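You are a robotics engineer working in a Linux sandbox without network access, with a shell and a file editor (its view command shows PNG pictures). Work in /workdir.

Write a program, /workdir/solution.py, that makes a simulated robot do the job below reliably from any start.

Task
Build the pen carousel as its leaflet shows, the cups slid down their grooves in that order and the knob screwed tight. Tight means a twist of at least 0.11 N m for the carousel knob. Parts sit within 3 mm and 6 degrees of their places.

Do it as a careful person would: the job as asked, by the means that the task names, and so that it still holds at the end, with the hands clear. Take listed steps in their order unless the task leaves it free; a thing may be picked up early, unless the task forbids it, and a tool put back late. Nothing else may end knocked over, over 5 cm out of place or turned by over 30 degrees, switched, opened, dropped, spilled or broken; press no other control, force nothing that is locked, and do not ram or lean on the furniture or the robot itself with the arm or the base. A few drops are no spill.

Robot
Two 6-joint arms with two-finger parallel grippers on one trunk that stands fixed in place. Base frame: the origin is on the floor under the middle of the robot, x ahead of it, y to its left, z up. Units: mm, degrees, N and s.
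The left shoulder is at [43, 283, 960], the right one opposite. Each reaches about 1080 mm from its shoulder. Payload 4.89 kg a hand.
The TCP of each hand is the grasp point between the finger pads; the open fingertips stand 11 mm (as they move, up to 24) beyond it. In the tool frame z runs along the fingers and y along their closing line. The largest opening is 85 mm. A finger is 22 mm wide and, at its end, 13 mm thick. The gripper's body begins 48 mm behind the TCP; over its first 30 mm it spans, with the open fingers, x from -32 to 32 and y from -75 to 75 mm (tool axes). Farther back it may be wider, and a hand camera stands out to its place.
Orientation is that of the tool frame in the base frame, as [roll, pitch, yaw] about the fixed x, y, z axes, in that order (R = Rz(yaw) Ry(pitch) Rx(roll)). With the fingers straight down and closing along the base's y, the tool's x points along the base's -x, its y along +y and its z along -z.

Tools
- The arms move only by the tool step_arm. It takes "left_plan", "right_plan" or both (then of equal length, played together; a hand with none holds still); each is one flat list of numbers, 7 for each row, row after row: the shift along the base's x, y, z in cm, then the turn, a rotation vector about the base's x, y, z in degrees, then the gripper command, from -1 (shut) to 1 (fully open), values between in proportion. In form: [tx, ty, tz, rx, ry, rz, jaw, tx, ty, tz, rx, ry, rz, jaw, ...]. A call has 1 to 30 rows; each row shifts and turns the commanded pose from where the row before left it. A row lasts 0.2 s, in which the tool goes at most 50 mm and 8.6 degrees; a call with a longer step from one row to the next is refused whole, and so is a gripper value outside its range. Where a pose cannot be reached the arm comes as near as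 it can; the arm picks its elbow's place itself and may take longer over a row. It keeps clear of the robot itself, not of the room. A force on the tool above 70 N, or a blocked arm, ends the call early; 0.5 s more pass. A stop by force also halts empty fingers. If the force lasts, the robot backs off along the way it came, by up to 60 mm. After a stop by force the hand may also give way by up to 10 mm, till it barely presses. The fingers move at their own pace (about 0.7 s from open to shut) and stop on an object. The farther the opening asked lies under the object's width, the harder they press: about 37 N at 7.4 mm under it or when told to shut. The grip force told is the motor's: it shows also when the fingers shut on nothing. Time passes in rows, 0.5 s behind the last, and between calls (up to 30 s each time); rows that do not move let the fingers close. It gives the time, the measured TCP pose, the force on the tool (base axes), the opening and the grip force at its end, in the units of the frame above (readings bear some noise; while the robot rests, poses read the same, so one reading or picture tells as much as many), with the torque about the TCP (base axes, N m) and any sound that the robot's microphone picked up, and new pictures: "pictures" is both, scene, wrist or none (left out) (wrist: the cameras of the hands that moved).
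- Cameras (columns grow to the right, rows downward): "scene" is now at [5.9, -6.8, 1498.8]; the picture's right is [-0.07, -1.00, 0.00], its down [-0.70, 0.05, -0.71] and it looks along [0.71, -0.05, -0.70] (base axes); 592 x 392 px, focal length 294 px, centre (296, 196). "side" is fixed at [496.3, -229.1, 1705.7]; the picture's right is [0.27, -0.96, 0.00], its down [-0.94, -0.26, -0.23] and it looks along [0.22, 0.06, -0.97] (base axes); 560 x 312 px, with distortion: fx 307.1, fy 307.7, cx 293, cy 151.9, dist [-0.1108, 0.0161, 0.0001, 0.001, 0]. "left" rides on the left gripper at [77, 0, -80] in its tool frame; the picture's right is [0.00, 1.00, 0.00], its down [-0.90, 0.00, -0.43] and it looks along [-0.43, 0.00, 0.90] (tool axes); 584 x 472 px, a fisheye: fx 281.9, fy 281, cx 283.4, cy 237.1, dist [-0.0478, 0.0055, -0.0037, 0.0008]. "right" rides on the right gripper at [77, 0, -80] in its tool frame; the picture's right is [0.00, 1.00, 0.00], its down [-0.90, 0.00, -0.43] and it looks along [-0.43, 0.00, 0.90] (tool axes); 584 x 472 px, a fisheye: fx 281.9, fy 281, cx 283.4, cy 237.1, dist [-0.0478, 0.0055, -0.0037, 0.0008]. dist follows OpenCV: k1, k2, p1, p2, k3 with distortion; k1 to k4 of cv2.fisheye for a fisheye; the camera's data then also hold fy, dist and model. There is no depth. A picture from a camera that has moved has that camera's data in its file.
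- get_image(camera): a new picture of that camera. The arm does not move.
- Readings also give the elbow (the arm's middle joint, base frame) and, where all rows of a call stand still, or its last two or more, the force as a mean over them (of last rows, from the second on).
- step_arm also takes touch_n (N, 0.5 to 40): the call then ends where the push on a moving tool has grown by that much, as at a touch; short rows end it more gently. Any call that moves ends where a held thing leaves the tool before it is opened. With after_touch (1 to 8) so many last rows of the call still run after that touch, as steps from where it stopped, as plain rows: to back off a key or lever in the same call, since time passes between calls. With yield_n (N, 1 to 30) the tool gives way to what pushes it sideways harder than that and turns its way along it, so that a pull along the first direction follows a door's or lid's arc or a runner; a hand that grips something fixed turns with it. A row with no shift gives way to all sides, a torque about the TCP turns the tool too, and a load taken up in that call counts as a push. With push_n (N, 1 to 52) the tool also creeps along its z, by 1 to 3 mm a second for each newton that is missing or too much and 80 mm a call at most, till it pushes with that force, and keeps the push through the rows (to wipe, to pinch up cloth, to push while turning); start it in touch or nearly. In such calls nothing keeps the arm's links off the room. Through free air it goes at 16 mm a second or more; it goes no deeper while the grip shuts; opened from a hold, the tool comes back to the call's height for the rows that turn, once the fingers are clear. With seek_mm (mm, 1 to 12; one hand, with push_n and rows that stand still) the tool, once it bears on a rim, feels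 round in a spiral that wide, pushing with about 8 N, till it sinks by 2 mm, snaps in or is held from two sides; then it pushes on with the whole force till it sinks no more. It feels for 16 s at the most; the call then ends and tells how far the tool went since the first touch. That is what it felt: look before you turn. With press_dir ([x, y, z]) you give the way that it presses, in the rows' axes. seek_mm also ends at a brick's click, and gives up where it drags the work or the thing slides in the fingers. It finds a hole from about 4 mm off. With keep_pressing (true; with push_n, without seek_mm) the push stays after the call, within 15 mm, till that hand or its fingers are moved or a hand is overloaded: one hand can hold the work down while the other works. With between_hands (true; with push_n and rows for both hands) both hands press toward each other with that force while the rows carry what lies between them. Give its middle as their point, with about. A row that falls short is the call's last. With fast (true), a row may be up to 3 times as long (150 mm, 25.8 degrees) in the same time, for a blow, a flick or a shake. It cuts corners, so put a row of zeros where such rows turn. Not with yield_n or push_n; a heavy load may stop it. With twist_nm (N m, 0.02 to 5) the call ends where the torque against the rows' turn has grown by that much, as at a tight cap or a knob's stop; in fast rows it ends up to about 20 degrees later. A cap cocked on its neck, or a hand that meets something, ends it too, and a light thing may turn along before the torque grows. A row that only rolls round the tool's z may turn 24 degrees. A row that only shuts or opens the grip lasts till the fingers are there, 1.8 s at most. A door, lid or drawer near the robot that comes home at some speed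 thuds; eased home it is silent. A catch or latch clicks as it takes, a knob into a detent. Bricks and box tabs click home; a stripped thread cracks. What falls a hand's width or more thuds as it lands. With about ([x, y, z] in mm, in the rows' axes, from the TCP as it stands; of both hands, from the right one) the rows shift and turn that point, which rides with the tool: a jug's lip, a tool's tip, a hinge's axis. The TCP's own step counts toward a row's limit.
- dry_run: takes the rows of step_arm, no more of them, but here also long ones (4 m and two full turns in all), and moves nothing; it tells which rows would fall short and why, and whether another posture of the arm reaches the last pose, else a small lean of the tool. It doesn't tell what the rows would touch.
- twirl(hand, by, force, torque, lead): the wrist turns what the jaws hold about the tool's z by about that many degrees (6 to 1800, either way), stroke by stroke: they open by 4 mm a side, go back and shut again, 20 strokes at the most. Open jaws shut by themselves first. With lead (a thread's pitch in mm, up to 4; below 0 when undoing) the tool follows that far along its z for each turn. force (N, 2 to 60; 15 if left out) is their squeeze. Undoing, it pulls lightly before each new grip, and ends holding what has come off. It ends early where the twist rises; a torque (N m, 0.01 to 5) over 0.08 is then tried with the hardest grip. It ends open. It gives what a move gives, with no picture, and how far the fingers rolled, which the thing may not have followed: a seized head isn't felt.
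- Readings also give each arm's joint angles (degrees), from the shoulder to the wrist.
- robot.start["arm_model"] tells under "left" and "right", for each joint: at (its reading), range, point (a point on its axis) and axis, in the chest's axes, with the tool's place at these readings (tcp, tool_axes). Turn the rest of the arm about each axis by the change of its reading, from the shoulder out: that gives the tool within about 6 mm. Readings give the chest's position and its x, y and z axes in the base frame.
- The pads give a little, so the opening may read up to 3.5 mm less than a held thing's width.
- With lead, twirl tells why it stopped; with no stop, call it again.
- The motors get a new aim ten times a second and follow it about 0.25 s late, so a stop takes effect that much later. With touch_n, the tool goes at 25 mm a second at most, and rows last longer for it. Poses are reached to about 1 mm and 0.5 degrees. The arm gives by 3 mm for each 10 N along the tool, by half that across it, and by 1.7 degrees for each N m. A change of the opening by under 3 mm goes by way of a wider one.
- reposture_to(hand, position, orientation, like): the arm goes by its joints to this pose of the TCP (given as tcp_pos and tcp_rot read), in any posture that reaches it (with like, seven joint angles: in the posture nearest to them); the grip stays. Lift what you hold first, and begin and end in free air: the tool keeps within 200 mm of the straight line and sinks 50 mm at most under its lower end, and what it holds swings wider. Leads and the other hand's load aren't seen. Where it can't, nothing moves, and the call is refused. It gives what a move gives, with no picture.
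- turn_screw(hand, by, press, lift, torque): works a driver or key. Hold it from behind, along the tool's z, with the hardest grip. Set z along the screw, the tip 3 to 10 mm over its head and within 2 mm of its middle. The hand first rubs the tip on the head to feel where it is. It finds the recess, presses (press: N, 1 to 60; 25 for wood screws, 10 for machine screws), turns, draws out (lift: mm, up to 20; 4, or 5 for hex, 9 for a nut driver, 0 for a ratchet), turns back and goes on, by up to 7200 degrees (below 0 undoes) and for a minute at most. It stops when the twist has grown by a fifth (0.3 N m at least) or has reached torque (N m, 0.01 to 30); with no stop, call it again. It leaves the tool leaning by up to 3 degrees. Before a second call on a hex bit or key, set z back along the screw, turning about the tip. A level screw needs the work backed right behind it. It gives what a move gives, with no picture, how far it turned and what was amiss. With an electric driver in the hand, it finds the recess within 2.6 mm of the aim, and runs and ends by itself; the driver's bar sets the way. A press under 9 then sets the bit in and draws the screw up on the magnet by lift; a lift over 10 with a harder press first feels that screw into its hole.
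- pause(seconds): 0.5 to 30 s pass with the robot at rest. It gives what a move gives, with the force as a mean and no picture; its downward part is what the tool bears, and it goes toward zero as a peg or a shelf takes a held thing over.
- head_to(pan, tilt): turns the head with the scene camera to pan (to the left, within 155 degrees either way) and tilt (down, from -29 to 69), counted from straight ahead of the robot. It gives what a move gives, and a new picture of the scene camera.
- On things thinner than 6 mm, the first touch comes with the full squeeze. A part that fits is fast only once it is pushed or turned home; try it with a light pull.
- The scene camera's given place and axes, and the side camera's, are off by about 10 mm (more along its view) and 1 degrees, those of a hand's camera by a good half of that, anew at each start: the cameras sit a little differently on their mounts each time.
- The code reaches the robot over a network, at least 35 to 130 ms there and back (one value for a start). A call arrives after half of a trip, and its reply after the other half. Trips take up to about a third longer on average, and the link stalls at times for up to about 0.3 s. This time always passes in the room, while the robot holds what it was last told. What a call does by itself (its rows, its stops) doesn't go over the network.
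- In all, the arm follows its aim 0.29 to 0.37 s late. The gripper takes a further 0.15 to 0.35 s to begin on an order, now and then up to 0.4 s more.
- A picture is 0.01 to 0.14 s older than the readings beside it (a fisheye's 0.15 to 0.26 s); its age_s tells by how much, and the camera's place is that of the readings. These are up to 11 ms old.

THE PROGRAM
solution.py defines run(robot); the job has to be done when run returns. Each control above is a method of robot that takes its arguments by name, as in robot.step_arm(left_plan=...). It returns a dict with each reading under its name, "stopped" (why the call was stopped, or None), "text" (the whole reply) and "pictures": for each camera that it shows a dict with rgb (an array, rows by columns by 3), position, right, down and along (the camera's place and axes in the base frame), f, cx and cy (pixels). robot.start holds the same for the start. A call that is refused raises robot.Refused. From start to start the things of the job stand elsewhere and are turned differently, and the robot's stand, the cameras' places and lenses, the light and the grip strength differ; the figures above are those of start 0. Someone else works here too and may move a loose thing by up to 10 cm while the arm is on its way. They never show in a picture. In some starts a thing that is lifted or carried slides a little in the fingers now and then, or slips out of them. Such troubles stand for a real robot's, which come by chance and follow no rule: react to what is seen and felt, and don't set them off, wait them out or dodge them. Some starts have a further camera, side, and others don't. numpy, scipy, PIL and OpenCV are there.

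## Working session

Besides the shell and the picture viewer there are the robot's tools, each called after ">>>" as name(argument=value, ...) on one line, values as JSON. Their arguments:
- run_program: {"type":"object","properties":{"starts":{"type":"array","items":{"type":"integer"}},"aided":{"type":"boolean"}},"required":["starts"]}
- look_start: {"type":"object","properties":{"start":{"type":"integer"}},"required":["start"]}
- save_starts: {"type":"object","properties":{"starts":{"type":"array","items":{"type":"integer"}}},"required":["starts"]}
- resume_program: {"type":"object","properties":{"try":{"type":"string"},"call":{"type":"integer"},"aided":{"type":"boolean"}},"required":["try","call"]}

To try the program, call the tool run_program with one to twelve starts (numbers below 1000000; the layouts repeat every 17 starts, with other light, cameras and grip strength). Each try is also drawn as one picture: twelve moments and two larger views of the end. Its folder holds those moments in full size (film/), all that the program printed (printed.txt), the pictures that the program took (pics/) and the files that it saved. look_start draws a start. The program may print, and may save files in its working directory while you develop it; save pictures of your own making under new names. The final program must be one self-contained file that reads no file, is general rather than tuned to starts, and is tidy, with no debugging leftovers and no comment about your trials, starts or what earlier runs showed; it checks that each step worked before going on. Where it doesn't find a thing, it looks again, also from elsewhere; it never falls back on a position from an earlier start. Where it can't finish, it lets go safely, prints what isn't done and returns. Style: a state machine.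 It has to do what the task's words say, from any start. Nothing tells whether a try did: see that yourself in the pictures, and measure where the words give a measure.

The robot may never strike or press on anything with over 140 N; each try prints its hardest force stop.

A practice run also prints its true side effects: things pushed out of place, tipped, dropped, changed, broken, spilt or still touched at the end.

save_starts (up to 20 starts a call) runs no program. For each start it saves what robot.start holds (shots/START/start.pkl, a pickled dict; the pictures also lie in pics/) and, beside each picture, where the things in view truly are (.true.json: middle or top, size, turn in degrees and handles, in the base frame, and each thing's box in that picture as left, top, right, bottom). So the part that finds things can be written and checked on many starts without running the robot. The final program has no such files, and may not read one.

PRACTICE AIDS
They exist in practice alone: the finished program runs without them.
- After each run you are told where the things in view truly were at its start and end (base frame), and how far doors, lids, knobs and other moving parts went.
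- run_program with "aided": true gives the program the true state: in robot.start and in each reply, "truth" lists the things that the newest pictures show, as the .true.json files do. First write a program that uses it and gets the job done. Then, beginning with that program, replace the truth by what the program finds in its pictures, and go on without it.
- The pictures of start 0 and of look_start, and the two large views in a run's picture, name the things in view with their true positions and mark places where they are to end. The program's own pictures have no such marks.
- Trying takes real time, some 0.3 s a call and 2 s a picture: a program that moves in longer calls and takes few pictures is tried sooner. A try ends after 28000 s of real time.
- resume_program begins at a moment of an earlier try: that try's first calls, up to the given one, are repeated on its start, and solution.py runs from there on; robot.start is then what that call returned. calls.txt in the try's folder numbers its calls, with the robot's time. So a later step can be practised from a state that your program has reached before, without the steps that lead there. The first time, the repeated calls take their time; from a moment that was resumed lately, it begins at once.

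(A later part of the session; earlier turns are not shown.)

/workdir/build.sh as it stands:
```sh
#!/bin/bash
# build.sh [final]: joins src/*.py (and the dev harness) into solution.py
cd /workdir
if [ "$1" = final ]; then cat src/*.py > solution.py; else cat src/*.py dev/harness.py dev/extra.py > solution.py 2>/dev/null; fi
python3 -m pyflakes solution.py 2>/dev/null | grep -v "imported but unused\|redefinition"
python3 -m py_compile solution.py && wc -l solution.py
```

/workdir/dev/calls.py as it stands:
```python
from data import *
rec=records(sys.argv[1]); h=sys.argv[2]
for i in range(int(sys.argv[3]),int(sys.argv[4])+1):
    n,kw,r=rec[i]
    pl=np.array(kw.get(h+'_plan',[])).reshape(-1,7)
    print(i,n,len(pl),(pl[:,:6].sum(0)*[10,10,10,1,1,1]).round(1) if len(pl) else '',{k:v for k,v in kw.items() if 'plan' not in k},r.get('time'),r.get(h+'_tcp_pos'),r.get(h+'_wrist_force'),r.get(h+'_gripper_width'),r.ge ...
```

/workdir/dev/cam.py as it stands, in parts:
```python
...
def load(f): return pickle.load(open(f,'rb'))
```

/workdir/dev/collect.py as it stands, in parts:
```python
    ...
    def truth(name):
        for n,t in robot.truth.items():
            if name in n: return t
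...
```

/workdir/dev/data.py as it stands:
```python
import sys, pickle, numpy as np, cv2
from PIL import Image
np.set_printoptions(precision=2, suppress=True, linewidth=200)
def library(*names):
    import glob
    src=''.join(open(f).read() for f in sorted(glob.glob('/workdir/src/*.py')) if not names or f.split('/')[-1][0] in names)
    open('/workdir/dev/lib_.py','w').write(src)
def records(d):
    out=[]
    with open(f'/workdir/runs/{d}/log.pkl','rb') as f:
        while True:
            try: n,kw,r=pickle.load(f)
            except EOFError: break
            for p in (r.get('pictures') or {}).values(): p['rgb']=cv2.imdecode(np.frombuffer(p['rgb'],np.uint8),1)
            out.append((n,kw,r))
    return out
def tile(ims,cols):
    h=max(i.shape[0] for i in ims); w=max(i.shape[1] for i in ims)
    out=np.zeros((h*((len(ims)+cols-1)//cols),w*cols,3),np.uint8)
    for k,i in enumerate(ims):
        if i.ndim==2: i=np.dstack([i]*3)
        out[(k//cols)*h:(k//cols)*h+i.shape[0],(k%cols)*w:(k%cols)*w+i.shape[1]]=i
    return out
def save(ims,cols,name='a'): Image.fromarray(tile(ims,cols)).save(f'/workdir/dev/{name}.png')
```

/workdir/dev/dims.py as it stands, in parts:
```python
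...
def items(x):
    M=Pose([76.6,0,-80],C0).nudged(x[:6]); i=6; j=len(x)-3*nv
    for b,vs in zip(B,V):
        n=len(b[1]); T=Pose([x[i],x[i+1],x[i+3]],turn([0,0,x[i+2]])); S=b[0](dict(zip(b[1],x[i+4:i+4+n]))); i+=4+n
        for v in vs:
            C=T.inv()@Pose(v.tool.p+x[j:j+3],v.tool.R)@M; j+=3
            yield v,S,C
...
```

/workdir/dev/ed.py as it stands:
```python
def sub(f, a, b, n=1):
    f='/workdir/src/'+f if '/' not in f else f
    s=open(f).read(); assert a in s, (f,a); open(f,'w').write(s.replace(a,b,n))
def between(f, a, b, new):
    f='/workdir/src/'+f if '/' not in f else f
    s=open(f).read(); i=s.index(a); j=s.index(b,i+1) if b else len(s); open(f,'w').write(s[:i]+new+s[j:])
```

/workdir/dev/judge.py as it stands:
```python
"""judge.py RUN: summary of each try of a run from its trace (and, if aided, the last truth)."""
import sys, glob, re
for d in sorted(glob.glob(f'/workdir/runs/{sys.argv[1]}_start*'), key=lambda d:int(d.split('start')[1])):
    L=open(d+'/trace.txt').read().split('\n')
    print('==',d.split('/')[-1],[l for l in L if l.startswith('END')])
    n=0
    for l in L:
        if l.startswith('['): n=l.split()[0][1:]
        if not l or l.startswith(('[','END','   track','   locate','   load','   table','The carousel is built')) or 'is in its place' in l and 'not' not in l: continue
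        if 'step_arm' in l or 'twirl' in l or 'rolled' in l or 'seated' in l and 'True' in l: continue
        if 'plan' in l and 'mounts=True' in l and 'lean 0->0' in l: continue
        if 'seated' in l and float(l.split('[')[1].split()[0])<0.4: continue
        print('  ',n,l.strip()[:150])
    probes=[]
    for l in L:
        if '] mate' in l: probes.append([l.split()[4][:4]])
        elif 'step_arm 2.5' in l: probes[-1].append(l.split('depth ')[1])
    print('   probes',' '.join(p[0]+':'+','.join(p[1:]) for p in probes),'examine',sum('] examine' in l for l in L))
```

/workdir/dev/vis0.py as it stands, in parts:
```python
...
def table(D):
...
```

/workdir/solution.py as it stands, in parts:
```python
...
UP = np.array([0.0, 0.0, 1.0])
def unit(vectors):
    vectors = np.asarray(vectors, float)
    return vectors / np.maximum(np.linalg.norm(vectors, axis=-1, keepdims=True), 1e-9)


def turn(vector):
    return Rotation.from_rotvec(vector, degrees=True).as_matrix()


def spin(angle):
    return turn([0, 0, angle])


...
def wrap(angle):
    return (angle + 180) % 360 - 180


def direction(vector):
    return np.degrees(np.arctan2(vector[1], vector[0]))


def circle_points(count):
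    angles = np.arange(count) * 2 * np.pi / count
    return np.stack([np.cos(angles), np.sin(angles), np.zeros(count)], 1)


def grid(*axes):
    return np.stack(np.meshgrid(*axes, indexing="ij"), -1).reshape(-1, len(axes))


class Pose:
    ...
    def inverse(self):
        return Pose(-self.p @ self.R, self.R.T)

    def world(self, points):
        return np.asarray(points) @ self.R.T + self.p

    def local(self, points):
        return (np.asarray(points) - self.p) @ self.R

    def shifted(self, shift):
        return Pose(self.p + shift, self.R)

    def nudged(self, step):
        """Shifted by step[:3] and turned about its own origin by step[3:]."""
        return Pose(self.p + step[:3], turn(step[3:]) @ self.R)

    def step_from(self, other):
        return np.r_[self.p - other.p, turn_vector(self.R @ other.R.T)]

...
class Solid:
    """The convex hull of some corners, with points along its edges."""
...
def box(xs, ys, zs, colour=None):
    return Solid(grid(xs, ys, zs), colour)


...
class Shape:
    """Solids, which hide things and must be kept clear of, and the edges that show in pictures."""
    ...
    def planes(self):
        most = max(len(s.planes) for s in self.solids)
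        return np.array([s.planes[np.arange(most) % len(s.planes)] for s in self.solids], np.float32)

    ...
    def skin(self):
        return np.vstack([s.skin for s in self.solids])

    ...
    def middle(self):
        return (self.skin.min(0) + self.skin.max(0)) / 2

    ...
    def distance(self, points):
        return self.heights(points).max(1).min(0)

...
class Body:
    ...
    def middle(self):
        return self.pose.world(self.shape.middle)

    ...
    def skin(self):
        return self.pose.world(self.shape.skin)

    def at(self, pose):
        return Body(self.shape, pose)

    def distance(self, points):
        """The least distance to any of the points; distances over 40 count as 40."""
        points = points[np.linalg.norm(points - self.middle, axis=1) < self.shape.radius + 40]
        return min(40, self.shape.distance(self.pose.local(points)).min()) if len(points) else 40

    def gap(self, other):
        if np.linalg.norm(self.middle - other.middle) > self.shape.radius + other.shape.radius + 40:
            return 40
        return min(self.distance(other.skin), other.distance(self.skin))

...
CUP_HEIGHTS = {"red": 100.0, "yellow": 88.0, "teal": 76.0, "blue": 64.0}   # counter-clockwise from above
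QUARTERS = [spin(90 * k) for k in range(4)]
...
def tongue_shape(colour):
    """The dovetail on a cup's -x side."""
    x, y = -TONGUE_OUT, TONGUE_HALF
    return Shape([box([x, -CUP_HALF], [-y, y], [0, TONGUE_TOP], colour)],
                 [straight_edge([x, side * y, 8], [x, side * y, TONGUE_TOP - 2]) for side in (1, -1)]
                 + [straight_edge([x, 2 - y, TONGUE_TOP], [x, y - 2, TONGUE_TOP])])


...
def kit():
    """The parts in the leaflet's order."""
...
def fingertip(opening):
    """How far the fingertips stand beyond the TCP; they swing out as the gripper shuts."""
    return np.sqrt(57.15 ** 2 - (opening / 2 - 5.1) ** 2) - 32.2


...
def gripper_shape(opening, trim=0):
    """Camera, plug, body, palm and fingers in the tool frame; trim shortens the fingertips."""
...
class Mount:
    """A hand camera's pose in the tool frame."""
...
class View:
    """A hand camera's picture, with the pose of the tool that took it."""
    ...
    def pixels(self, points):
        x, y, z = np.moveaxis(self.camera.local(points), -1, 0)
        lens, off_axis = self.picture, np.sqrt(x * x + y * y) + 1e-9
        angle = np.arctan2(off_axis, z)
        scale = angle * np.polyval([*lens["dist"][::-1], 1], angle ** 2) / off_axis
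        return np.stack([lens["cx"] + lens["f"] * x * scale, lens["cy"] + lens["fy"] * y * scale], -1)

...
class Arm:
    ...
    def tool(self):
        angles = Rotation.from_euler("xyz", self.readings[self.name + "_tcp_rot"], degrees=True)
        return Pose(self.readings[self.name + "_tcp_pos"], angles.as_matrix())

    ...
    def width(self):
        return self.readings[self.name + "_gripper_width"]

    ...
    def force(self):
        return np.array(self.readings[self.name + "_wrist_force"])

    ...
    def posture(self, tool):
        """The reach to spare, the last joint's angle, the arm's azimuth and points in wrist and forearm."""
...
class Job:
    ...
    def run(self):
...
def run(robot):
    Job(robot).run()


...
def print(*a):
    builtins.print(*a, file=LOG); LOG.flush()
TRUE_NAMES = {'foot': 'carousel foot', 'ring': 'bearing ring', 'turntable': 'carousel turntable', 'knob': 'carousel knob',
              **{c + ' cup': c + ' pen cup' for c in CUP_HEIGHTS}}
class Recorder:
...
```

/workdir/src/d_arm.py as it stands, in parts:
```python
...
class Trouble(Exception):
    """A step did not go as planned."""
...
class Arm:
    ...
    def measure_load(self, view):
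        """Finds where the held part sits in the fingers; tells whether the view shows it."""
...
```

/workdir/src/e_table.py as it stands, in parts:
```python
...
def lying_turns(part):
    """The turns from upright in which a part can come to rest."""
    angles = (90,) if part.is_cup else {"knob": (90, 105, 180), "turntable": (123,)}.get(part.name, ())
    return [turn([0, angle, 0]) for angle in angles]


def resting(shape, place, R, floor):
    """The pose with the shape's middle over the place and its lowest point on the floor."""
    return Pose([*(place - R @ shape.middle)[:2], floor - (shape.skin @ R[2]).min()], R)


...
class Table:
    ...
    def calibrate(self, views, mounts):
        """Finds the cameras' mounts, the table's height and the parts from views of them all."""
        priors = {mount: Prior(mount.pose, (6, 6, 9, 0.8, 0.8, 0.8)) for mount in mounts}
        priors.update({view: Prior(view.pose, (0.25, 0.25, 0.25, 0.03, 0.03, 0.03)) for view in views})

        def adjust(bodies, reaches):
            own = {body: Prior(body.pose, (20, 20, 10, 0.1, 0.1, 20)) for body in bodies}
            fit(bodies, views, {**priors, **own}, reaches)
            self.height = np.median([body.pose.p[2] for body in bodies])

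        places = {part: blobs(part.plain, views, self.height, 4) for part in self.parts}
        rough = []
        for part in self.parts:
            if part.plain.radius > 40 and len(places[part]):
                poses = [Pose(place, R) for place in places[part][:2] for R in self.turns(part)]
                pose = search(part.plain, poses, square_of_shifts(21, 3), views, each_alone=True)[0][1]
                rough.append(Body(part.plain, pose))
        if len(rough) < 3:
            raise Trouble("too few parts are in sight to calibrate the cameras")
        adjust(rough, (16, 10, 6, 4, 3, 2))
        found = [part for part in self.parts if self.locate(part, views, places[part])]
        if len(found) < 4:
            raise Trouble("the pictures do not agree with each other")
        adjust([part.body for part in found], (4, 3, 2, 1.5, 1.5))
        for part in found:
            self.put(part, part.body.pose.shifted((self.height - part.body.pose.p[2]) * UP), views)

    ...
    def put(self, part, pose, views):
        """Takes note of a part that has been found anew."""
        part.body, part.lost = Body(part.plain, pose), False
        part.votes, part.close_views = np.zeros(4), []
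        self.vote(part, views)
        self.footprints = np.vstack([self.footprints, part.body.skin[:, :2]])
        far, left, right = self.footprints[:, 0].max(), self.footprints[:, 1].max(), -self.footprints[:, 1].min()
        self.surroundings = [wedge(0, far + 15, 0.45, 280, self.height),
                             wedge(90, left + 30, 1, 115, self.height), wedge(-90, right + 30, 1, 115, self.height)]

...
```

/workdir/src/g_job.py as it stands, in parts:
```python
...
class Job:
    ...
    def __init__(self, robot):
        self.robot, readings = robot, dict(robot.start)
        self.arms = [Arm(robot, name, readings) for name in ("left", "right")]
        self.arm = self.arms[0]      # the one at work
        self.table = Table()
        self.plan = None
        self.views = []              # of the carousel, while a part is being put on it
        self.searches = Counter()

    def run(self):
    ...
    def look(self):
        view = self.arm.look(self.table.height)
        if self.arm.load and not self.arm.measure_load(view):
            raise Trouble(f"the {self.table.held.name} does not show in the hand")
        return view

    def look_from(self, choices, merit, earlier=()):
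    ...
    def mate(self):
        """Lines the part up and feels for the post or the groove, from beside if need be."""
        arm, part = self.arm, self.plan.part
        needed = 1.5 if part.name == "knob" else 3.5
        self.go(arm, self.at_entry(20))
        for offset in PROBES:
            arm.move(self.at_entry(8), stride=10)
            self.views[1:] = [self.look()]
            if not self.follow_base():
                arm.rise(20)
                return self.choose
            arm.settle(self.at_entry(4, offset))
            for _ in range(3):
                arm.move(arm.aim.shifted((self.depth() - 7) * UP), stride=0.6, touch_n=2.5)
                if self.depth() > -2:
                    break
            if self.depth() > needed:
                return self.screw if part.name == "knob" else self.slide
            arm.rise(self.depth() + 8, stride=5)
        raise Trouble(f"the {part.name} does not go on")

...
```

```bash
cd /workdir && sed -i 's/part.votes, part.close_views = np.zeros(4), \[\]/part.votes, part.close_views = np.zeros(8), []/' src/e_table.py && ./build.sh && cat > dev/mock.py <<'EOF'
"""mock.py NAME LAYOUT SEED [slip] [move]: runs solution.py against a crude kinematic mock (logic tests only)."""
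import sys, os, json, glob, pickle, time
os.environ['OMP_NUM_THREADS']='1'
name,layout,seed=sys.argv[1],int(sys.argv[2]),int(sys.argv[3]); SLIP=float(sys.argv[4]) if len(sys.argv)>4 else 0; MOVE=float(sys.argv[5]) if len(sys.argv)>5 else 0
D=f'/workdir/runs/{name}_start{layout+17*seed}'; os.makedirs(D,exist_ok=True); os.chdir(D)
exec(compile(open('/workdir/solution.py').read(),'solution.py','exec'))
cv2.setNumThreads(1)
rng=np.random.default_rng(layout+17*seed); Z=730.
def fd(r,a,b,n=48): return Solid(np.vstack([r*circle_points(n)+a*UP,r*circle_points(n)+b*UP]))
def rcup(h):
    c=[Q@([19.8,19.8,0]+5*spin(a)[:,0])+z*UP for Q in QUARTERS for a in (0,30,60,90) for z in (1.4,h)]
    return [Solid(c),Solid([(x,s*y,z) for x,y in((-24.8,4),(-30.9,7.85)) for s in(1,-1) for z in(0,55)])]
LOOKS={'foot':([fd(70,2,13.2),fd(4.85,13,138,16),fd(4,138,151,16)],(75,77,80)),'ring':([fd(20.8,0,8.7)],(215,175,80)),
 'turntable':([fd(83.6,0,4.5,64),box([-25.8,25.8],[-25.8,25.8],[0,59.6]),fd(10.7,59,112,24)],(225,225,220)),'knob':([fd(15.9,6.4,25.2,32),fd(10,0,7,24)],(28,28,30)),
 **{c+' cup':(rcup(CUP_HEIGHTS[c]),k) for c,k in dict(red=(200,55,45),yellow=(215,170,35),teal=(30,140,130),blue=(45,70,150)).items()}}
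def texture(n,q,nl):
    r=np.hypot(q[:,0],q[:,1]); top=nl[:,2]>.9; f=np.ones(len(q)); m=np.abs(q[:,:2])
    if n=='ring': f[r<5.7]=.2
    if n=='knob': f[top&(r<14.2)]=1.8
    if n=='turntable': f[(r<5.2)]=.3; f[(m.min(1)<5.6)&(m.max(1)>19.8)&(m.max(1)<26)&(q[:,2]>5)]=.55; f[top&(q[:,2]<5)]*=.85; f[top&(q[:,2]>100)]*=1.1
    if 'cup' in n:
        i=top&(m.max(1)<21.9); f[i]=(.35+.2*(m[:,0]>m[:,1])+.12*np.sin(q[:,0]*1.3)*np.sin(q[:,1]*1.3))[i]
    return f
class Mock:
    class Refused(Exception): pass
    def __init__(s):
        s.start=pickle.load(open(f'/workdir/shots/{layout}/start.pkl','rb')); s.t=0; s.notes=[]
        T={t['name']:t for f in glob.glob(f'/workdir/shots/{layout}/pics/*.true.json') for t in json.load(open(f))['things']}
        s.P={p.name:p for p in kit()}; s.B={}
        for n,p in s.P.items():
            t=T[TRUE_NAMES[n]]; R=spin(t['yaw']); s.B[n]=Body(p.plain+tongue_shape(p.colour) if p.is_cup else p.plain,Pose(np.r_[t['centre'][:2],Z]+R@[3*p.is_cup,0,0],R))
        s.other={n:Body(Shape([box(*[[-d/2,d/2] for d in t['size']])]),Pose(t['centre'],spin(t['yaw']))) for n,t in T.items() if n not in TRUE_NAMES.values() and 'leaflet' not in n}
        s.A={h:Arm(None,h,s.start) for h in('left','right')}; s.tool={h:a.tool for h,a in s.A.items()}; s.w={h:85. for h in s.A}; s.jaw=dict(s.w)
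        s.mount={h:a.mount.pose.nudged(rng.normal(size=6)*[3,3,4,.4,.4,.4]) for h,a in s.A.items()}; s.held=None; s.on=[]; s.tight=False; s.moves=MOVE; s.rays={}
    def note(s,*a): print('MOCK',*a)
    def reply(s,stopped=None,**k):
        r=dict(stopped=stopped,text='',time=s.t,pictures={},**k)
        for h,t in s.tool.items():
            r.update({h+'_tcp_pos':(t.p+rng.normal(size=3)*.2).round(1).tolist(),h+'_tcp_rot':Rotation.from_matrix(t.R).as_euler('xyz',degrees=True).round(1).tolist(),h+'_gripper_width':s.w[h],h+'_wrist_force':[0,0,0],h+'_moment':[0,0,0],h+'_grip_force':0})
        return r
    def pause(s,seconds): s.t+=seconds; return s.reply()
    def group(s,n): return ['foot']+s.on if n=='foot' else [n]
    def place(s,n,pose):
        d=pose@s.B[n].pose.inverse()
        for k in s.group(n): s.B[k].pose=d@s.B[k].pose
    def mate(s,n):
        b=s.B[n].pose; f=s.B['foot'].pose
        if n=='foot' or b.tilt>4: return None
        if 'cup' not in n:
            if np.hypot(*(b.p-f.p)[:2])<1.6: return Pose([*f.p[:2],f.p[2]+(147.5 if n=='knob' else s.P[n].seat.p[2])],b.upright)
        elif 'turntable' in s.on:
            for Q in QUARTERS:
                g=s.B['turntable'].pose@Pose(Q@[51,0,4.5],Q); e=g.local(b.p)
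                if (-.4 if e[2]>48 else -1.5)<e[0]<3.2 and abs(e[1])<1.8 and abs(b.step_from(g)[5])<4: return g
    def blocked(s,h):
        n=s.held[1] if s.held and s.held[0]==h else None; hand=Body(gripper_shape(round(s.w[h]),trim=.5),s.tool[h]); mine=s.group(n) if n else []
        if hand.skin[:,2].min()<Z-.3: return 'hand-table'
        for k,b in {**s.B,**s.other}.items():
            if k not in mine and hand.gap(b)<-1: return 'hand-'+k
        if n:
            b=s.B[n]; g=s.mate(n)
            if b.skin[:,2].min()<Z-.2: return 'rest'
            if g and b.pose.p[2]<g.p[2]-.1: return 'rest'
            for k,o in {**s.B,**s.other}.items():
                if k not in mine and not (g and k in ['foot']+s.on) and b.gap(o)<-.1: return ('rest' if k in('foot','turntable') and b.pose.tilt<5 else n+'-'+k)
    def free(s,n,pose,gap):
        b=s.B[n].at(pose); mine=s.group(n); cs=[s.B[k].at(pose@s.B[n].pose.inverse()@s.B[k].pose) for k in mine]
        return all(c.gap(o)>gap for c in cs for k,o in {**s.B,**s.other}.items() if k not in mine)
    def drop(s):
        n=s.held[1]; s.held=None; b=s.B[n]; g=s.mate(n); height=b.skin[:,2].min()-Z
        if g and (b.pose.p[2]<Z+s.P[n].entry or 'cup' not in n): b.pose=g; s.on.append(n); return
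        for k in range(300):
            R=b.pose.upright if b.pose.tilt<25 else b.pose.R
            if height<15 and b.pose.tilt>25:
                R=turn(np.degrees(np.cross(R[:,np.abs(R[2]).argmax()]*np.sign(R[2,np.abs(R[2]).argmax()]),UP)))@R
            if height>15 and n not in('foot','turntable','ring'):
                R=spin(rng.uniform(0,360))@turn([0,rng.choice([0,90,90,180]),0])@QUARTERS[rng.integers(4) if 'cup' in n else 0]
            p=resting(s.P[n].plain,b.pose.world(s.P[n].plain.middle)+rng.normal(size=3)*(k*.5+height*.2*(n!='foot')),R,Z)
            if s.free(n,p,0) and 570<p.p[0]<960 and -500<p.p[1]<240: break
        s.place(n,p)
        if height>3: s.note(n,'fell',round(height),'to',p.p.round(),'tilt',round(p.tilt))
    def grip(s,h,w):
        if w==s.jaw[h]: return
        s.jaw[h]=w; t=s.tool[h]
        if s.held and s.held[0]==h:
            if w>s.w[h]: s.drop(); s.w[h]=w
            return
        pad=grid(np.linspace(-10,10,11),np.arange(-s.w[h]/2,s.w[h]/2,.25),fingertip(w+20)-np.arange(3.5,36,1.5)) if w<s.w[h] else None
        for n,b in s.B.items() if pad is not None else []:
            if np.linalg.norm(b.middle-t.p)>b.shape.radius+50: continue
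            y=pad[Shape(LOOKS[n][0]).distance(b.pose.local(t.world(pad)))<0,1]
            if len(y) and np.ptp(y)>w:
                if n in s.on: s.on.remove(n)
                s.place(n,b.pose.shifted(-t.R[:,1]*(y.max()+y.min())/2)); s.w[h]=np.ptp(y); s.held=(h,n,t.inverse()@b.pose); return
        s.w[h]=w
    def step_arm(s,left_plan=None,right_plan=None,touch_n=None,**k):
        h='left' if left_plan else 'right'; rows=np.reshape(left_plan or right_plan,(-1,7)); s.t+=1
        if len(rows)>30 or np.linalg.norm(rows[:,:3],axis=1).max()>5 or np.linalg.norm(rows[:,3:6],axis=1).max()>8.6 or np.abs(rows[:,6]).max()>1: s.note('REFUSED'); raise s.Refused('bad rows')
        for row in rows:
            s.grip(h,(row[6]+1)*42.5); d=np.r_[row[:3]*10,row[3:6]]; m=int(np.linalg.norm(d[:3])/(.5 if touch_n else 8))+1; s.t+=.2
            for _ in range(m):
                old=s.tool[h]; s.tool[h]=old.nudged(d/m); mine=s.held and s.held[0]==h
                if mine: s.place(s.held[1],s.tool[h]@s.held[2])
                why=s.blocked(h) if d.any() else None
                if why and not (d[2]>0 and not d[:2].round(1).any()):
                    s.tool[h]=old
                    if mine: s.place(s.held[1],old@s.held[2])
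                    if why!='rest' or not touch_n: s.note('touch' if touch_n else 'COLLISION',why,old.p.round())
                    return s.reply('the force on the tool changed by as much as was asked' if touch_n else 'force')
            sp,roll=s.A[h].posture(s.tool[h])[:2]
            if sp<0 or abs(roll)>178: s.note('UNREACHABLE',round(sp),round(roll))
            if mine and np.linalg.norm(d[:3])>10:
                if rng.random()<SLIP/15: s.drop(); s.w[h]=0; return s.reply('the held thing left the tool')
                if rng.random()<SLIP/8 and s.held[1] not in('ring','foot'): s.held=(h,s.held[1],s.held[2].nudged(rng.normal(size=6)*[1.5*(s.held[1]!='turntable'),0,1.5,0,1.5,0])); s.note('slide')
            if not touch_n and rng.random()<s.moves:
                near=[n for n,b in s.B.items() if n not in s.on and not(s.held and s.held[1]==n) and d[2]<-10 and np.hypot(*(b.pose.p-s.tool[h].p)[:2])<60 and s.tool[h].p[2]>b.skin[:,2].max()+80]
                for n in near[:1]:
                    for _ in range(100):
                        p=s.B[n].pose.nudged(np.r_[spin(rng.uniform(0,360))[:,0]*rng.uniform(50,95),0,0,rng.uniform(-30,30)])
                        if s.free(n,p,12) and 590<p.p[0]<940 and -460<p.p[1]<210: s.place(n,p); s.note('moved',n,p.p.round()); s.moves*=.5; break
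        return s.reply()
    def twirl(s,hand,by,lead,**k):
        s.t+=50
        if s.held: s.drop()
        b=s.B['knob']; s.w[hand]=s.jaw[hand]=47
        if 'knob' not in s.on: return s.reply()
        dz=min(by/360*lead,b.pose.p[2]-Z-138); b.pose=b.pose.shifted(-dz*UP); s.tool[hand]=s.tool[hand].shifted(-dz*UP); s.tight=b.pose.p[2]<Z+138.01
        return s.reply('the twist at the wrist rose to the torque asked for' if s.tight else None)
    def get_image(s,camera):
        L=s.start['pictures'][camera]; H,W=L['rgb'].shape[:2]; cam=s.tool[camera]@s.mount[camera]
        if camera not in s.rays:
            u=(grid(np.arange(H*2)/2-.25,np.arange(W*2)/2-.25)-[L['cy'],L['cx']])/[L['fy'],L['f']]; d=np.hypot(*u.T)+1e-9; a=np.linspace(0,1.6,500)
            th=np.interp(d,a*np.polyval([*L['dist'][::-1],1],a*a),a); s.rays[camera]=np.c_[u[:,1]/d*np.sin(th),u[:,0]/d*np.sin(th),np.cos(th)].astype(np.float32)
        rays=s.rays[camera]@cam.R.T.astype(np.float32); im=np.full((len(rays),3),125,np.float32); zb=np.where(rays[:,2]<0,(Z-cam.p[2])/np.minimum(rays[:,2],-1e-6),1e9)+.3; truth=[]
        V=View(L,s.tool[camera],Mount(s.mount[camera]),85,Z); index=np.arange(H*W*4).reshape(H*2,W*2)
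        things=[(n,b.pose,*LOOKS[n]) for n,b in s.B.items()]+[('',s.tool[camera],gripper_shape(round(s.w[camera])).solids[4:],(45,45,45))]
        for n,pose,solids,colour in things:
            for so in solids:
                px=V.pixels(pose.world(so.skin)); lo=np.clip(px.min(0)*2-8,0,None).astype(int); hi=np.clip(px.max(0)*2+8,0,None).astype(int); I=index[lo[1]:hi[1],lo[0]:hi[0]].ravel()
                if not len(I): continue
                o=pose.local(cam.p); d=rays[I]@pose.R.astype(np.float32); den=d@so.planes[:,:3].T.astype(np.float32); t=-(so.planes[:,:3]@o+so.planes[:,3]).astype(np.float32)/np.where(den==0,1e-9,den)
                tin=np.where(den<0,t,-1e9); k=tin.argmax(1); tin=tin.max(1); hit=(tin<np.where(den>=0,t,1e9).min(1))&(tin>0)&(tin<zb[I])
                nl=so.planes[k[hit],:3]; f=(.72+.3*(nl@pose.R.T)@unit([.45,.25,1]))*texture(n,o+d[hit]*tin[hit,None],nl); zb[I[hit]]=tin[hit]; im[I[hit]]=f[:,None]*colour
            if n: truth.append(dict(name=TRUE_NAMES[n],centre=pose.world([-3*('cup' in n),0,s.P[n].plain.middle[2]]).round(1),yaw=direction(pose.R[:,0]),tilt=round(pose.tilt)))
        im=cv2.GaussianBlur(cv2.resize(im.reshape(H*2,W*2,3),(W,H),interpolation=cv2.INTER_AREA),(0,0),.5)+rng.normal(size=(H,W,3))*1.2
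        return dict(text='',stopped=None,truth=truth,pictures={camera:dict(L,rgb=im.clip(0,255).astype(np.uint8))})
m=Mock(); Recorder.dump=(lambda s,n,kw,r:(s.truth.update({t['name']:dict(t,n=s.n) for t in r.get('truth') or []}),setattr(s,'t',r.get('time',s.t)))) if not os.environ.get('KEEP') else Recorder.dump
run(m)
order=[round(wrap(direction(m.B[c+' cup'].pose.R[:,0])-direction(m.B['red cup'].pose.R[:,0]))%360) for c in CUP_HEIGHTS]
print('RESULT','ok' if len(m.on)==7 and m.tight and np.allclose(order,[0,90,180,270],atol=3) else ('FAILED',m.on,m.tight,order))
EOF
time python3 dev/mock.py m1 3 0; python3 dev/judge.py m1
```

```text
1654 solution.py
built 0 t 117.00000000000055
== m1_start3 ['END t=117 calls 107 cpu 39']
   56 mate: the ring does not show in the hand
   61 plan right ring mounts=False cost 23 lean 1->1 roll 1->-120 from [650.  62. 730.] to [648.  76. 730.] cpu 0.2
   64 set_down: the ring does not show in the hand
   66 plan right ring mounts=False cost 23 lean 1->1 roll 1->-120 from [650.  62. 730.] to [648.  76. 730.] cpu 0.2
   66 set_down: the ring does not show in the hand
   68 plan right ring mounts=False cost 23 lean 1->1 roll 1->-120 from [650.  62. 730.] to [648.  76. 730.] cpu 0.1
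   68 set_down: the ring does not show in the hand
   70 plan right ring mounts=False cost 23 lean 1->1 roll 1->-120 from [650.  62. 730.] to [648.  76. 730.] cpu 0.1
   70 set_down: the ring does not show in the hand
   72 plan right ring mounts=False cost 23 lean 1->1 roll 1->-120 from [650.  62. 730.] to [648.  76. 730.] cpu 0.1
   72 set_down: the ring does not show in the hand
   74 plan right ring mounts=False cost 23 lean 1->1 roll 1->-120 from [650.  62. 730.] to [648.  76. 730.] cpu 0.1
   74 set_down: the ring does not show in the hand
   76 plan right ring mounts=False cost 23 lean 1->1 roll 1->-120 from [650.  62. 730.] to [648.  76. 730.] cpu 0.1
   76 set_down: the ring does not show in the hand
   78 plan right ring mounts=False cost 23 lean 1->1 roll 1->-120 from [650.  62. 730.] to [648.  76. 730.] cpu 0.1
   78 set_down: the ring does not show in the hand
   80 plan right ring mounts=False cost 23 lean 1->1 roll 1->-120 from [650.  62. 730.] to [648.  76. 730.] cpu 0.1
   80 set_down: the ring does not show in the hand
   82 plan right ring mounts=False cost 23 lean 1->1 roll 1->-120 from [650.  62. 730.] to [648.  76. 730.] cpu 0.1
   82 set_down: the ring does not show in the hand
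   84 plan right ring mounts=False cost 23 lean 1->1 roll 1->-120 from [650.  62. 730.] to [648.  76. 730.] cpu 0.1
   84 set_down: the ring does not show in the hand
   86 plan right ring mounts=False cost 23 lean 1->1 roll 1->-120 from [650.  62. 730.] to [648.  76. 730.] cpu 0.1
   86 set_down: the ring does not show in the hand
   88 plan right ring mounts=False cost 23 lean 1->1 roll 1->-120 from [650.  62. 730.] to [648.  76. 730.] cpu 0.1
   88 set_down: the ring does not show in the hand
   90 plan right ring mounts=False cost 23 lean 1->1 roll 1->-120 from [650.  62. 730.] to [648.  76. 730.] cpu 0.1
   90 set_down: the ring does not show in the hand
   92 plan right ring mounts=False cost 23 lean 1->1 roll 1->-120 from [650.  62. 730.] to [648.  76. 730.] cpu 0.2
   92 set_down: the ring does not show in the hand
   94 plan right ring mounts=False cost 23 lean 1->1 roll 1->-120 from [650.  62. 730.] to [648.  76. 730.] cpu 0.1
   94 set_down: the ring does not show in the hand
   96 plan right ring mounts=False cost 23 lean 1->1 roll 1->-120 from [650.  62. 730.] to [648.  76. 730.] cpu 0.1
   96 set_down: the ring does not show in the hand
   98 plan right ring mounts=False cost 23 lean 1->1 roll 1->-120 from [650.  62. 730.] to [648.  76. 730.] cpu 0.1
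   98 set_down: the ring does not show in the hand
   100 plan right ring mounts=False cost 23 lean 1->1 roll 1->-120 from [650.  62. 730.] to [648.  76. 730.] cpu 0.1
   100 set_down: the ring does not show in the hand
   100 Not done: the ring is not in its place.
   100 Not done: the turntable is not in its place.
   100 Not done: the red cup is not in its place.
   100 Not done: the yellow cup is not in its place.
   100 Not done: the teal cup is not in its place.
   100 Not done: the blue cup is not in its place.
   100 Not done: the knob is not in its place.
   100 RESULT ('FAILED', [], False, [0, 233, 321, 219])
   probes ring: examine 0
real	0m39.834s
user	0m37.304s
sys	0m2.216s
```

```bash
cd /workdir && grep "load" runs/m1_start3/trace.txt | head -4 | cut -c1-200; grep -h "load" runs/017_start*/trace.txt | awk '{print $3,$4,$(NF-0)}' | tr -d '[]' | awk '{printf "%s ",$1}'; cd dev; cat > shot.py <<'EOF'
"""shot.py RUN i j ...: pictures of those calls"""
from data import *
rec=records(sys.argv[1]); ims=[]
for i in map(int,sys.argv[2:]):
    while not rec[i][2].get('pictures'): i-=1
    ims.append(list(rec[i][2]['pictures'].values())[0]['rgb'][::-1,::-1])
save(ims,min(len(ims),2))
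EOF
KEEP=1 python3 mock.py m1 3 0; python3 shot.py m1_start3 56; cp a.png b.png; python3 shot.py 017_start1 $(grep -m1 "slide right ring" ../runs/017_start1/trace.txt | tr -d '[' | cut -d' ' -f1); python3 -c "
from data import *
save([np.array(Image.open(f)) for f in ('a.png','b.png')],2)"
```

```text
   load True [0.85 0.96] at [ 1.44 -0.18 22.41] step [ 1.3  -0.88  1.76  0.6   0.28 -0.01] w 41.25 ERR [ 1.4 -1.   1.8] yaw 0.0 tilt 0.7/14
   load False [0. 0.] at [ 1.44 -0.18 22.41] step [-0.93  1.1  -4.16 -0.49 -0.4  -0.01] w 41.25 ERR [ 1.4 -0.9  6.5] yaw 0.0 tilt 0.0/90
   load False [0.08 0.  ] at [ 1.44 -0.18 22.41] step [-0.1   0.66 -4.38  0.55  0.03  0.01] w 41.25 ERR [-0.4  1.5  6.4] yaw 0.0 tilt 0.0/90
   load False [0.08 0.  ] at [ 1.44 -0.18 22.41] step [-0.11  0.68 -4.36  0.54  0.02  0.01] w 41.25 ERR [-0.5  1.8  6.3] yaw 0.0 tilt 0.0/90
0.65 0.63 0.81 0.72 0.83 0.85 0.84 0.8 0.81 0.85 0.8 0.76 0.46 0.45 0.64 0.62 0.63 0.62 0.78 0.78 0.77 0.8 0.7 0.74 0.76 0.75 0.8 0.79 0.79 0.79 0.82 0.79 0.8 0.77 0.82 0.81 0.54 0.58 0.62 0.63 0.78 0.77 0.79 0.78 0.77 0.8 0.86 0.77 0.78 0.82 0.8 0.8 0.8 0.74 0.74 0.64 0.57 built 0 t 117.00000000000055
```

View /workdir/dev/a.png

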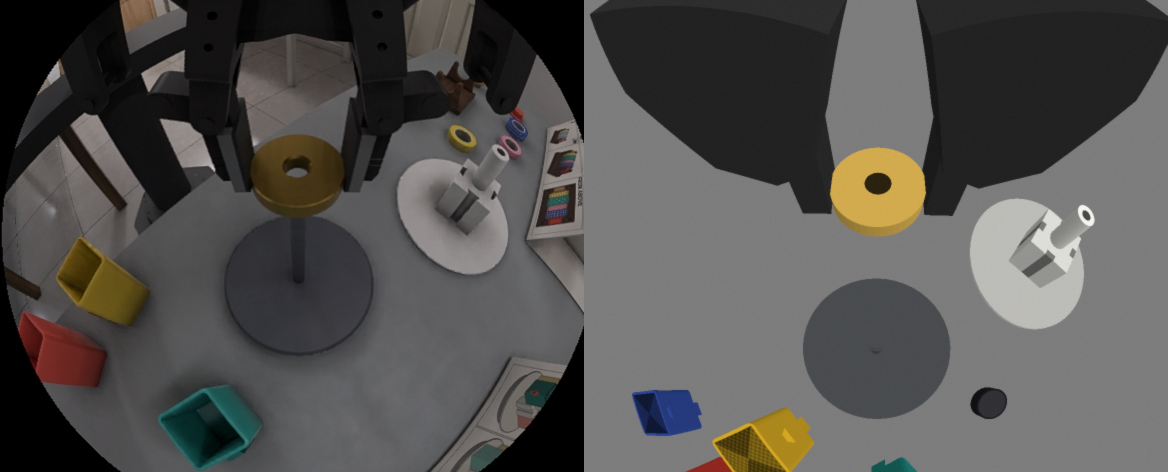

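```bash
cd /workdir && PYTHONPATH=dev python3 - <<'EOF'
from ed import *
sub('/workdir/dev/mock.py','''        for k in s.group(n): s.B[k].pose=d@s.B[k].pose''','''        for k in s.group(n): p=d@s.B[k].pose; s.B[k].pose=Pose(p.p,Rotation.from_matrix(p.R).as_matrix())''')
sub('/workdir/dev/mock.py','''    if n=='ring': f''','''    if n=='foot': f[r<5.5]=.6; f[top&(q[:,2]>100)]=1.4
    if n=='ring': f''')
sub('g_job.py','''        if self.arm.load and not self.arm.measure_load(view):
            raise Trouble(f"the {self.table.held.name} does not show in the hand")
        return view
''','''        self.load_seen = self.arm.load is not None and self.arm.measure_load(view)
        return view
''')
sub('g_job.py','''        self.searches = Counter()
''','''        self.load_seen = False       # whether the last look showed the held part
        self.searches = Counter()
''')
sub('g_job.py','''            self.views[1:] = [self.look()]
''','''            self.views[1:] = [self.look()]
            if not self.load_seen:
                raise Trouble(f"the {part.name} does not sit in the fingers as it did")
''')
EOF
./build.sh; cat > dev/mocks.sh <<'EOF'
#!/bin/bash
# mocks.sh NAME SEED SLIP MOVE layouts...
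n=$1; seed=$2; slip=$3; move=$4; shift 4; rm -rf /workdir/runs/${n}_start*
printf "%s\n" "$@" | xargs -P 2 -I{} python3 /workdir/dev/mock.py $n {} $seed $slip $move > /dev/null
EOF
chmod +x dev/mocks.sh; time dev/mocks.sh m1 0 0 0 3 6; python3 dev/judge.py m1 | head -50
```

```text
1656 solution.py
== m1_start3 ['END t=426 calls 323 cpu 192']
   179 plan right teal cup mounts=True cost 46 lean 7->5 roll -16->70 from [ 848. -155.  731.] to [730.  -9. 759.] cpu 0.2
   183 The teal cup is not where it was.
   258 choose: there is no way to handle the blue cup
   264 choose: there is no way to handle the blue cup
   268 choose: there is no way to handle the blue cup
   271 choose: there is no way to handle the blue cup
   274 choose: there is no way to handle the blue cup
   277 choose: there is no way to handle the blue cup
   280 choose: there is no way to handle the blue cup
   283 choose: there is no way to handle the blue cup
   286 choose: there is no way to handle the blue cup
   289 choose: there is no way to handle the blue cup
   292 choose: there is no way to handle the blue cup
   295 choose: there is no way to handle the blue cup
   298 choose: there is no way to handle the blue cup
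   301 choose: there is no way to handle the blue cup
   304 choose: there is no way to handle the blue cup
   307 choose: there is no way to handle the blue cup
   310 choose: there is no way to handle the blue cup
   313 choose: there is no way to handle the blue cup
   316 choose: there is no way to handle the blue cup
   319 choose: there is no way to handle the blue cup
   319 Not done: the blue cup is not in its place.
   319 Not done: the knob is not in its place.
   319 RESULT ('FAILED', ['ring', 'turntable', 'red cup', 'yellow cup', 'teal cup'], False, [0, 90, 180, 337])
   probes ring:7.9 turn:7.7 red:7.9 yell:7.6 teal:6.8 examine 20
== m1_start6 ['END t=386 calls 286 cpu 128']
   0 plan right foot mounts=False cost 21 lean 0->0 roll -42->-41 from [ 842. -115.  730.] to [ 828. -140.  730.] cpu 1.1
   92 plan left yellow cup mounts=False cost 25 lean 0->0 roll -142->21 from [ 709. -117.  730.] to [735.  16. 730.] cpu 1.5
   112 plan left turntable mounts=True cost 82 lean 22->22 roll 121->162 from [918.  68. 730.] to [ 827. -140.  754.] cpu 2.7
   218 choose: there is no way to handle the teal cup
   226 choose: there is no way to handle the teal cup
   230 choose: there is no way to handle the teal cup
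   234 choose: there is no way to handle the teal cup
   237 choose: there is no way to handle the teal cup
   240 choose: there is no way to handle the teal cup
   243 choose: there is no way to handle the teal cup
   246 seated teal cup False [0.77 0.77] [ 0.84  0.15 -4.58 -0.4   1.12  3.33]
   246 choose: there is no way to handle the teal cup
   249 choose: there is no way to handle the teal cup
   252 choose: there is no way to handle the teal cup
   255 seated teal cup False [0.77 0.77] [ 0.38  0.17 -2.24 -0.77  0.72  1.36]
   255 choose: there is no way to handle the teal cup
   258 choose: there is no way to handle the teal cup
   261 choose: there is no way to handle the teal cup
   264 choose: there is no way to handle the teal cup
   267 seated teal cup False [0.77 0.77] [ 0.77  0.12 -3.57 -0.34  0.81  3.45]
   267 choose: there is no way to handle the teal cup
   270 seated teal cup False [0.78 0.78] [ 0.72  0.13 -3.92 -0.37  1.08  2.78]
real	3m21.648s
user	5m7.907s
sys	0m13.041s
```

```bash
cd /workdir && grep -v "^\[" runs/m1_start3/trace.txt | awk '/The yellow cup is in/,/no way/' | cut -c1-200 | grep -v "load\|foot\|step_arm" | sed -n '1,4p;7,9p;20,40p'; echo; awk '/The yellow cup is in/,/no way/' runs/m1_start6/trace.txt | cut -c1-200 | tail -5
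```

```text
The yellow cup is in its place.
   track teal cup True [0.86 0.91] [ 851.11 -152.48  729.85] ERR [ 0.1 -0.1 -0.2] yaw 0.8 tilt 0.1/0 [-0.3 -2.1 -1.8 -1.8 -0.6 -1.5 -1.  -1.2]
   track teal cup True [0.8  0.89] [ 851.51 -152.83  730.34] ERR [ 0.6 -0.3  0.3] yaw -0.1 tilt 0.1/0 [-0.6 -3.  -1.8 -1.9 -0.9 -1.5 -1.  -2. ]
   track teal cup True [0.87 0.9 ] [ 851.03 -153.01  806.06] ERR [ 6.  -1.5  0.1] yaw 179.8 tilt 180.0/0 [-1.  -2.1 -1.1 -1.6 -2.1 -2.7 -1.1 -3.2]
   plan right teal cup mounts=True cost 46 lean 7->5 roll -16->70 from [ 848. -155.  731.] to [730.  -9. 759.] cpu 0.2
   track teal cup False [0.34 0.65] [ 847.67 -154.98  730.88] ERR [0.6 1.9 0.7] yaw 5.0 tilt 9.2/0 [-1.2 -4.  -3.  -2.8 -1.5 -1.9 -2.1 -3.1]
The teal cup is not where it was.
   seated teal cup True [0.86 0.79] [-0.03 -0.03  0.12 -0.04  0.02 -0.02]
The teal cup is in its place.
   track blue cup False [0.39 0.4 ] [ 646.14 -299.7   730.05] ERR [  1.9  -3.8 -64. ] yaw -90.1 tilt 179.9/0 [-0.2 -0.8 -0.5 -0.8 -1.8 -2.6 -2.1 -2.3]
   seated blue cup False [-0.04  0.  ] [ 0.03  0.03  0.01 -0.11  0.03  0.62]
   track blue cup False [0.39 0.39] [ 646.14 -299.7   730.05] ERR [  1.9  -3.8 -64. ] yaw -90.1 tilt 179.9/0 [-0.2 -0.8 -0.5 -0.8 -1.8 -2.6 -2.1 -2.3]
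   locate blue cup True [ 645.88 -299.9   794.07] tilt 180 ERR [-2.2 -5.7  0.1] yaw -180.0 tilt 179.9/0 [ 0.  -0.1 -0.3 -0.8 -0.4 -1.2 -0.6 -0.4]
   track blue cup True [0.8  0.91] [ 646.04 -300.26  795.54] ERR [-0.3 -0.4  1.5] yaw -0.9 tilt 179.1/0 [ 0.8 -0.8 -0.  -0.5  0.4 -0.9 -0.5 -1.3]
   track blue cup True [0.81 0.9 ] [ 645.61 -299.73  795.7 ] ERR [-0.3  0.5  1.7] yaw 0.6 tilt 179.3/0 [ 0.3 -1.  -0.2 -1.3  0.  -1.6 -0.5 -1.3]
   track blue cup True [0.85 0.85] [ 647.06 -299.36  796.26] ERR [1.1 0.1 2.2] yaw 2.0 tilt 179.4/0 [ 0.2 -1.4 -1.1 -1.4  0.  -1.6 -1.3 -1.6]
   track blue cup True [0.76 0.91] [ 645.36 -300.    794.47] ERR [-0.5 -0.2  0.5] yaw 0.1 tilt 179.9/0 [ 0.  -1.7 -1.2 -1.5  0.  -1.6 -1.3 -1.9]
   track blue cup True [0.83 0.77] [ 645.46 -299.92  795.04] ERR [-0.2  0.2  1.1] yaw 0.1 tilt 179.3/0 [-0.2 -2.5 -1.2 -1.7 -0.5 -2.  -1.5 -2.9]
choose: there is no way to handle the blue cup

[213 t=319] examine right []
   track teal cup True [0.85 0.89] [ 892.08 -257.02  730.38] ERR [-0.2  0.1  0.4] yaw 0.1 tilt 0.1/0 [ 0.3 -0.7 -1.7 -2.  -0.5 -1.7 -1.8 -0.4]
[218 t=330] examine right []
   track teal cup True [0.7  0.89] [ 890.81 -255.5   729.88] ERR [-1.3  1.6 -0.1] yaw -0.4 tilt 0.1/0 [ 1.2 -0.7 -1.7 -2.   0.1 -1.7 -1.8 -0.4]
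choose: there is no way to handle the teal cup
```

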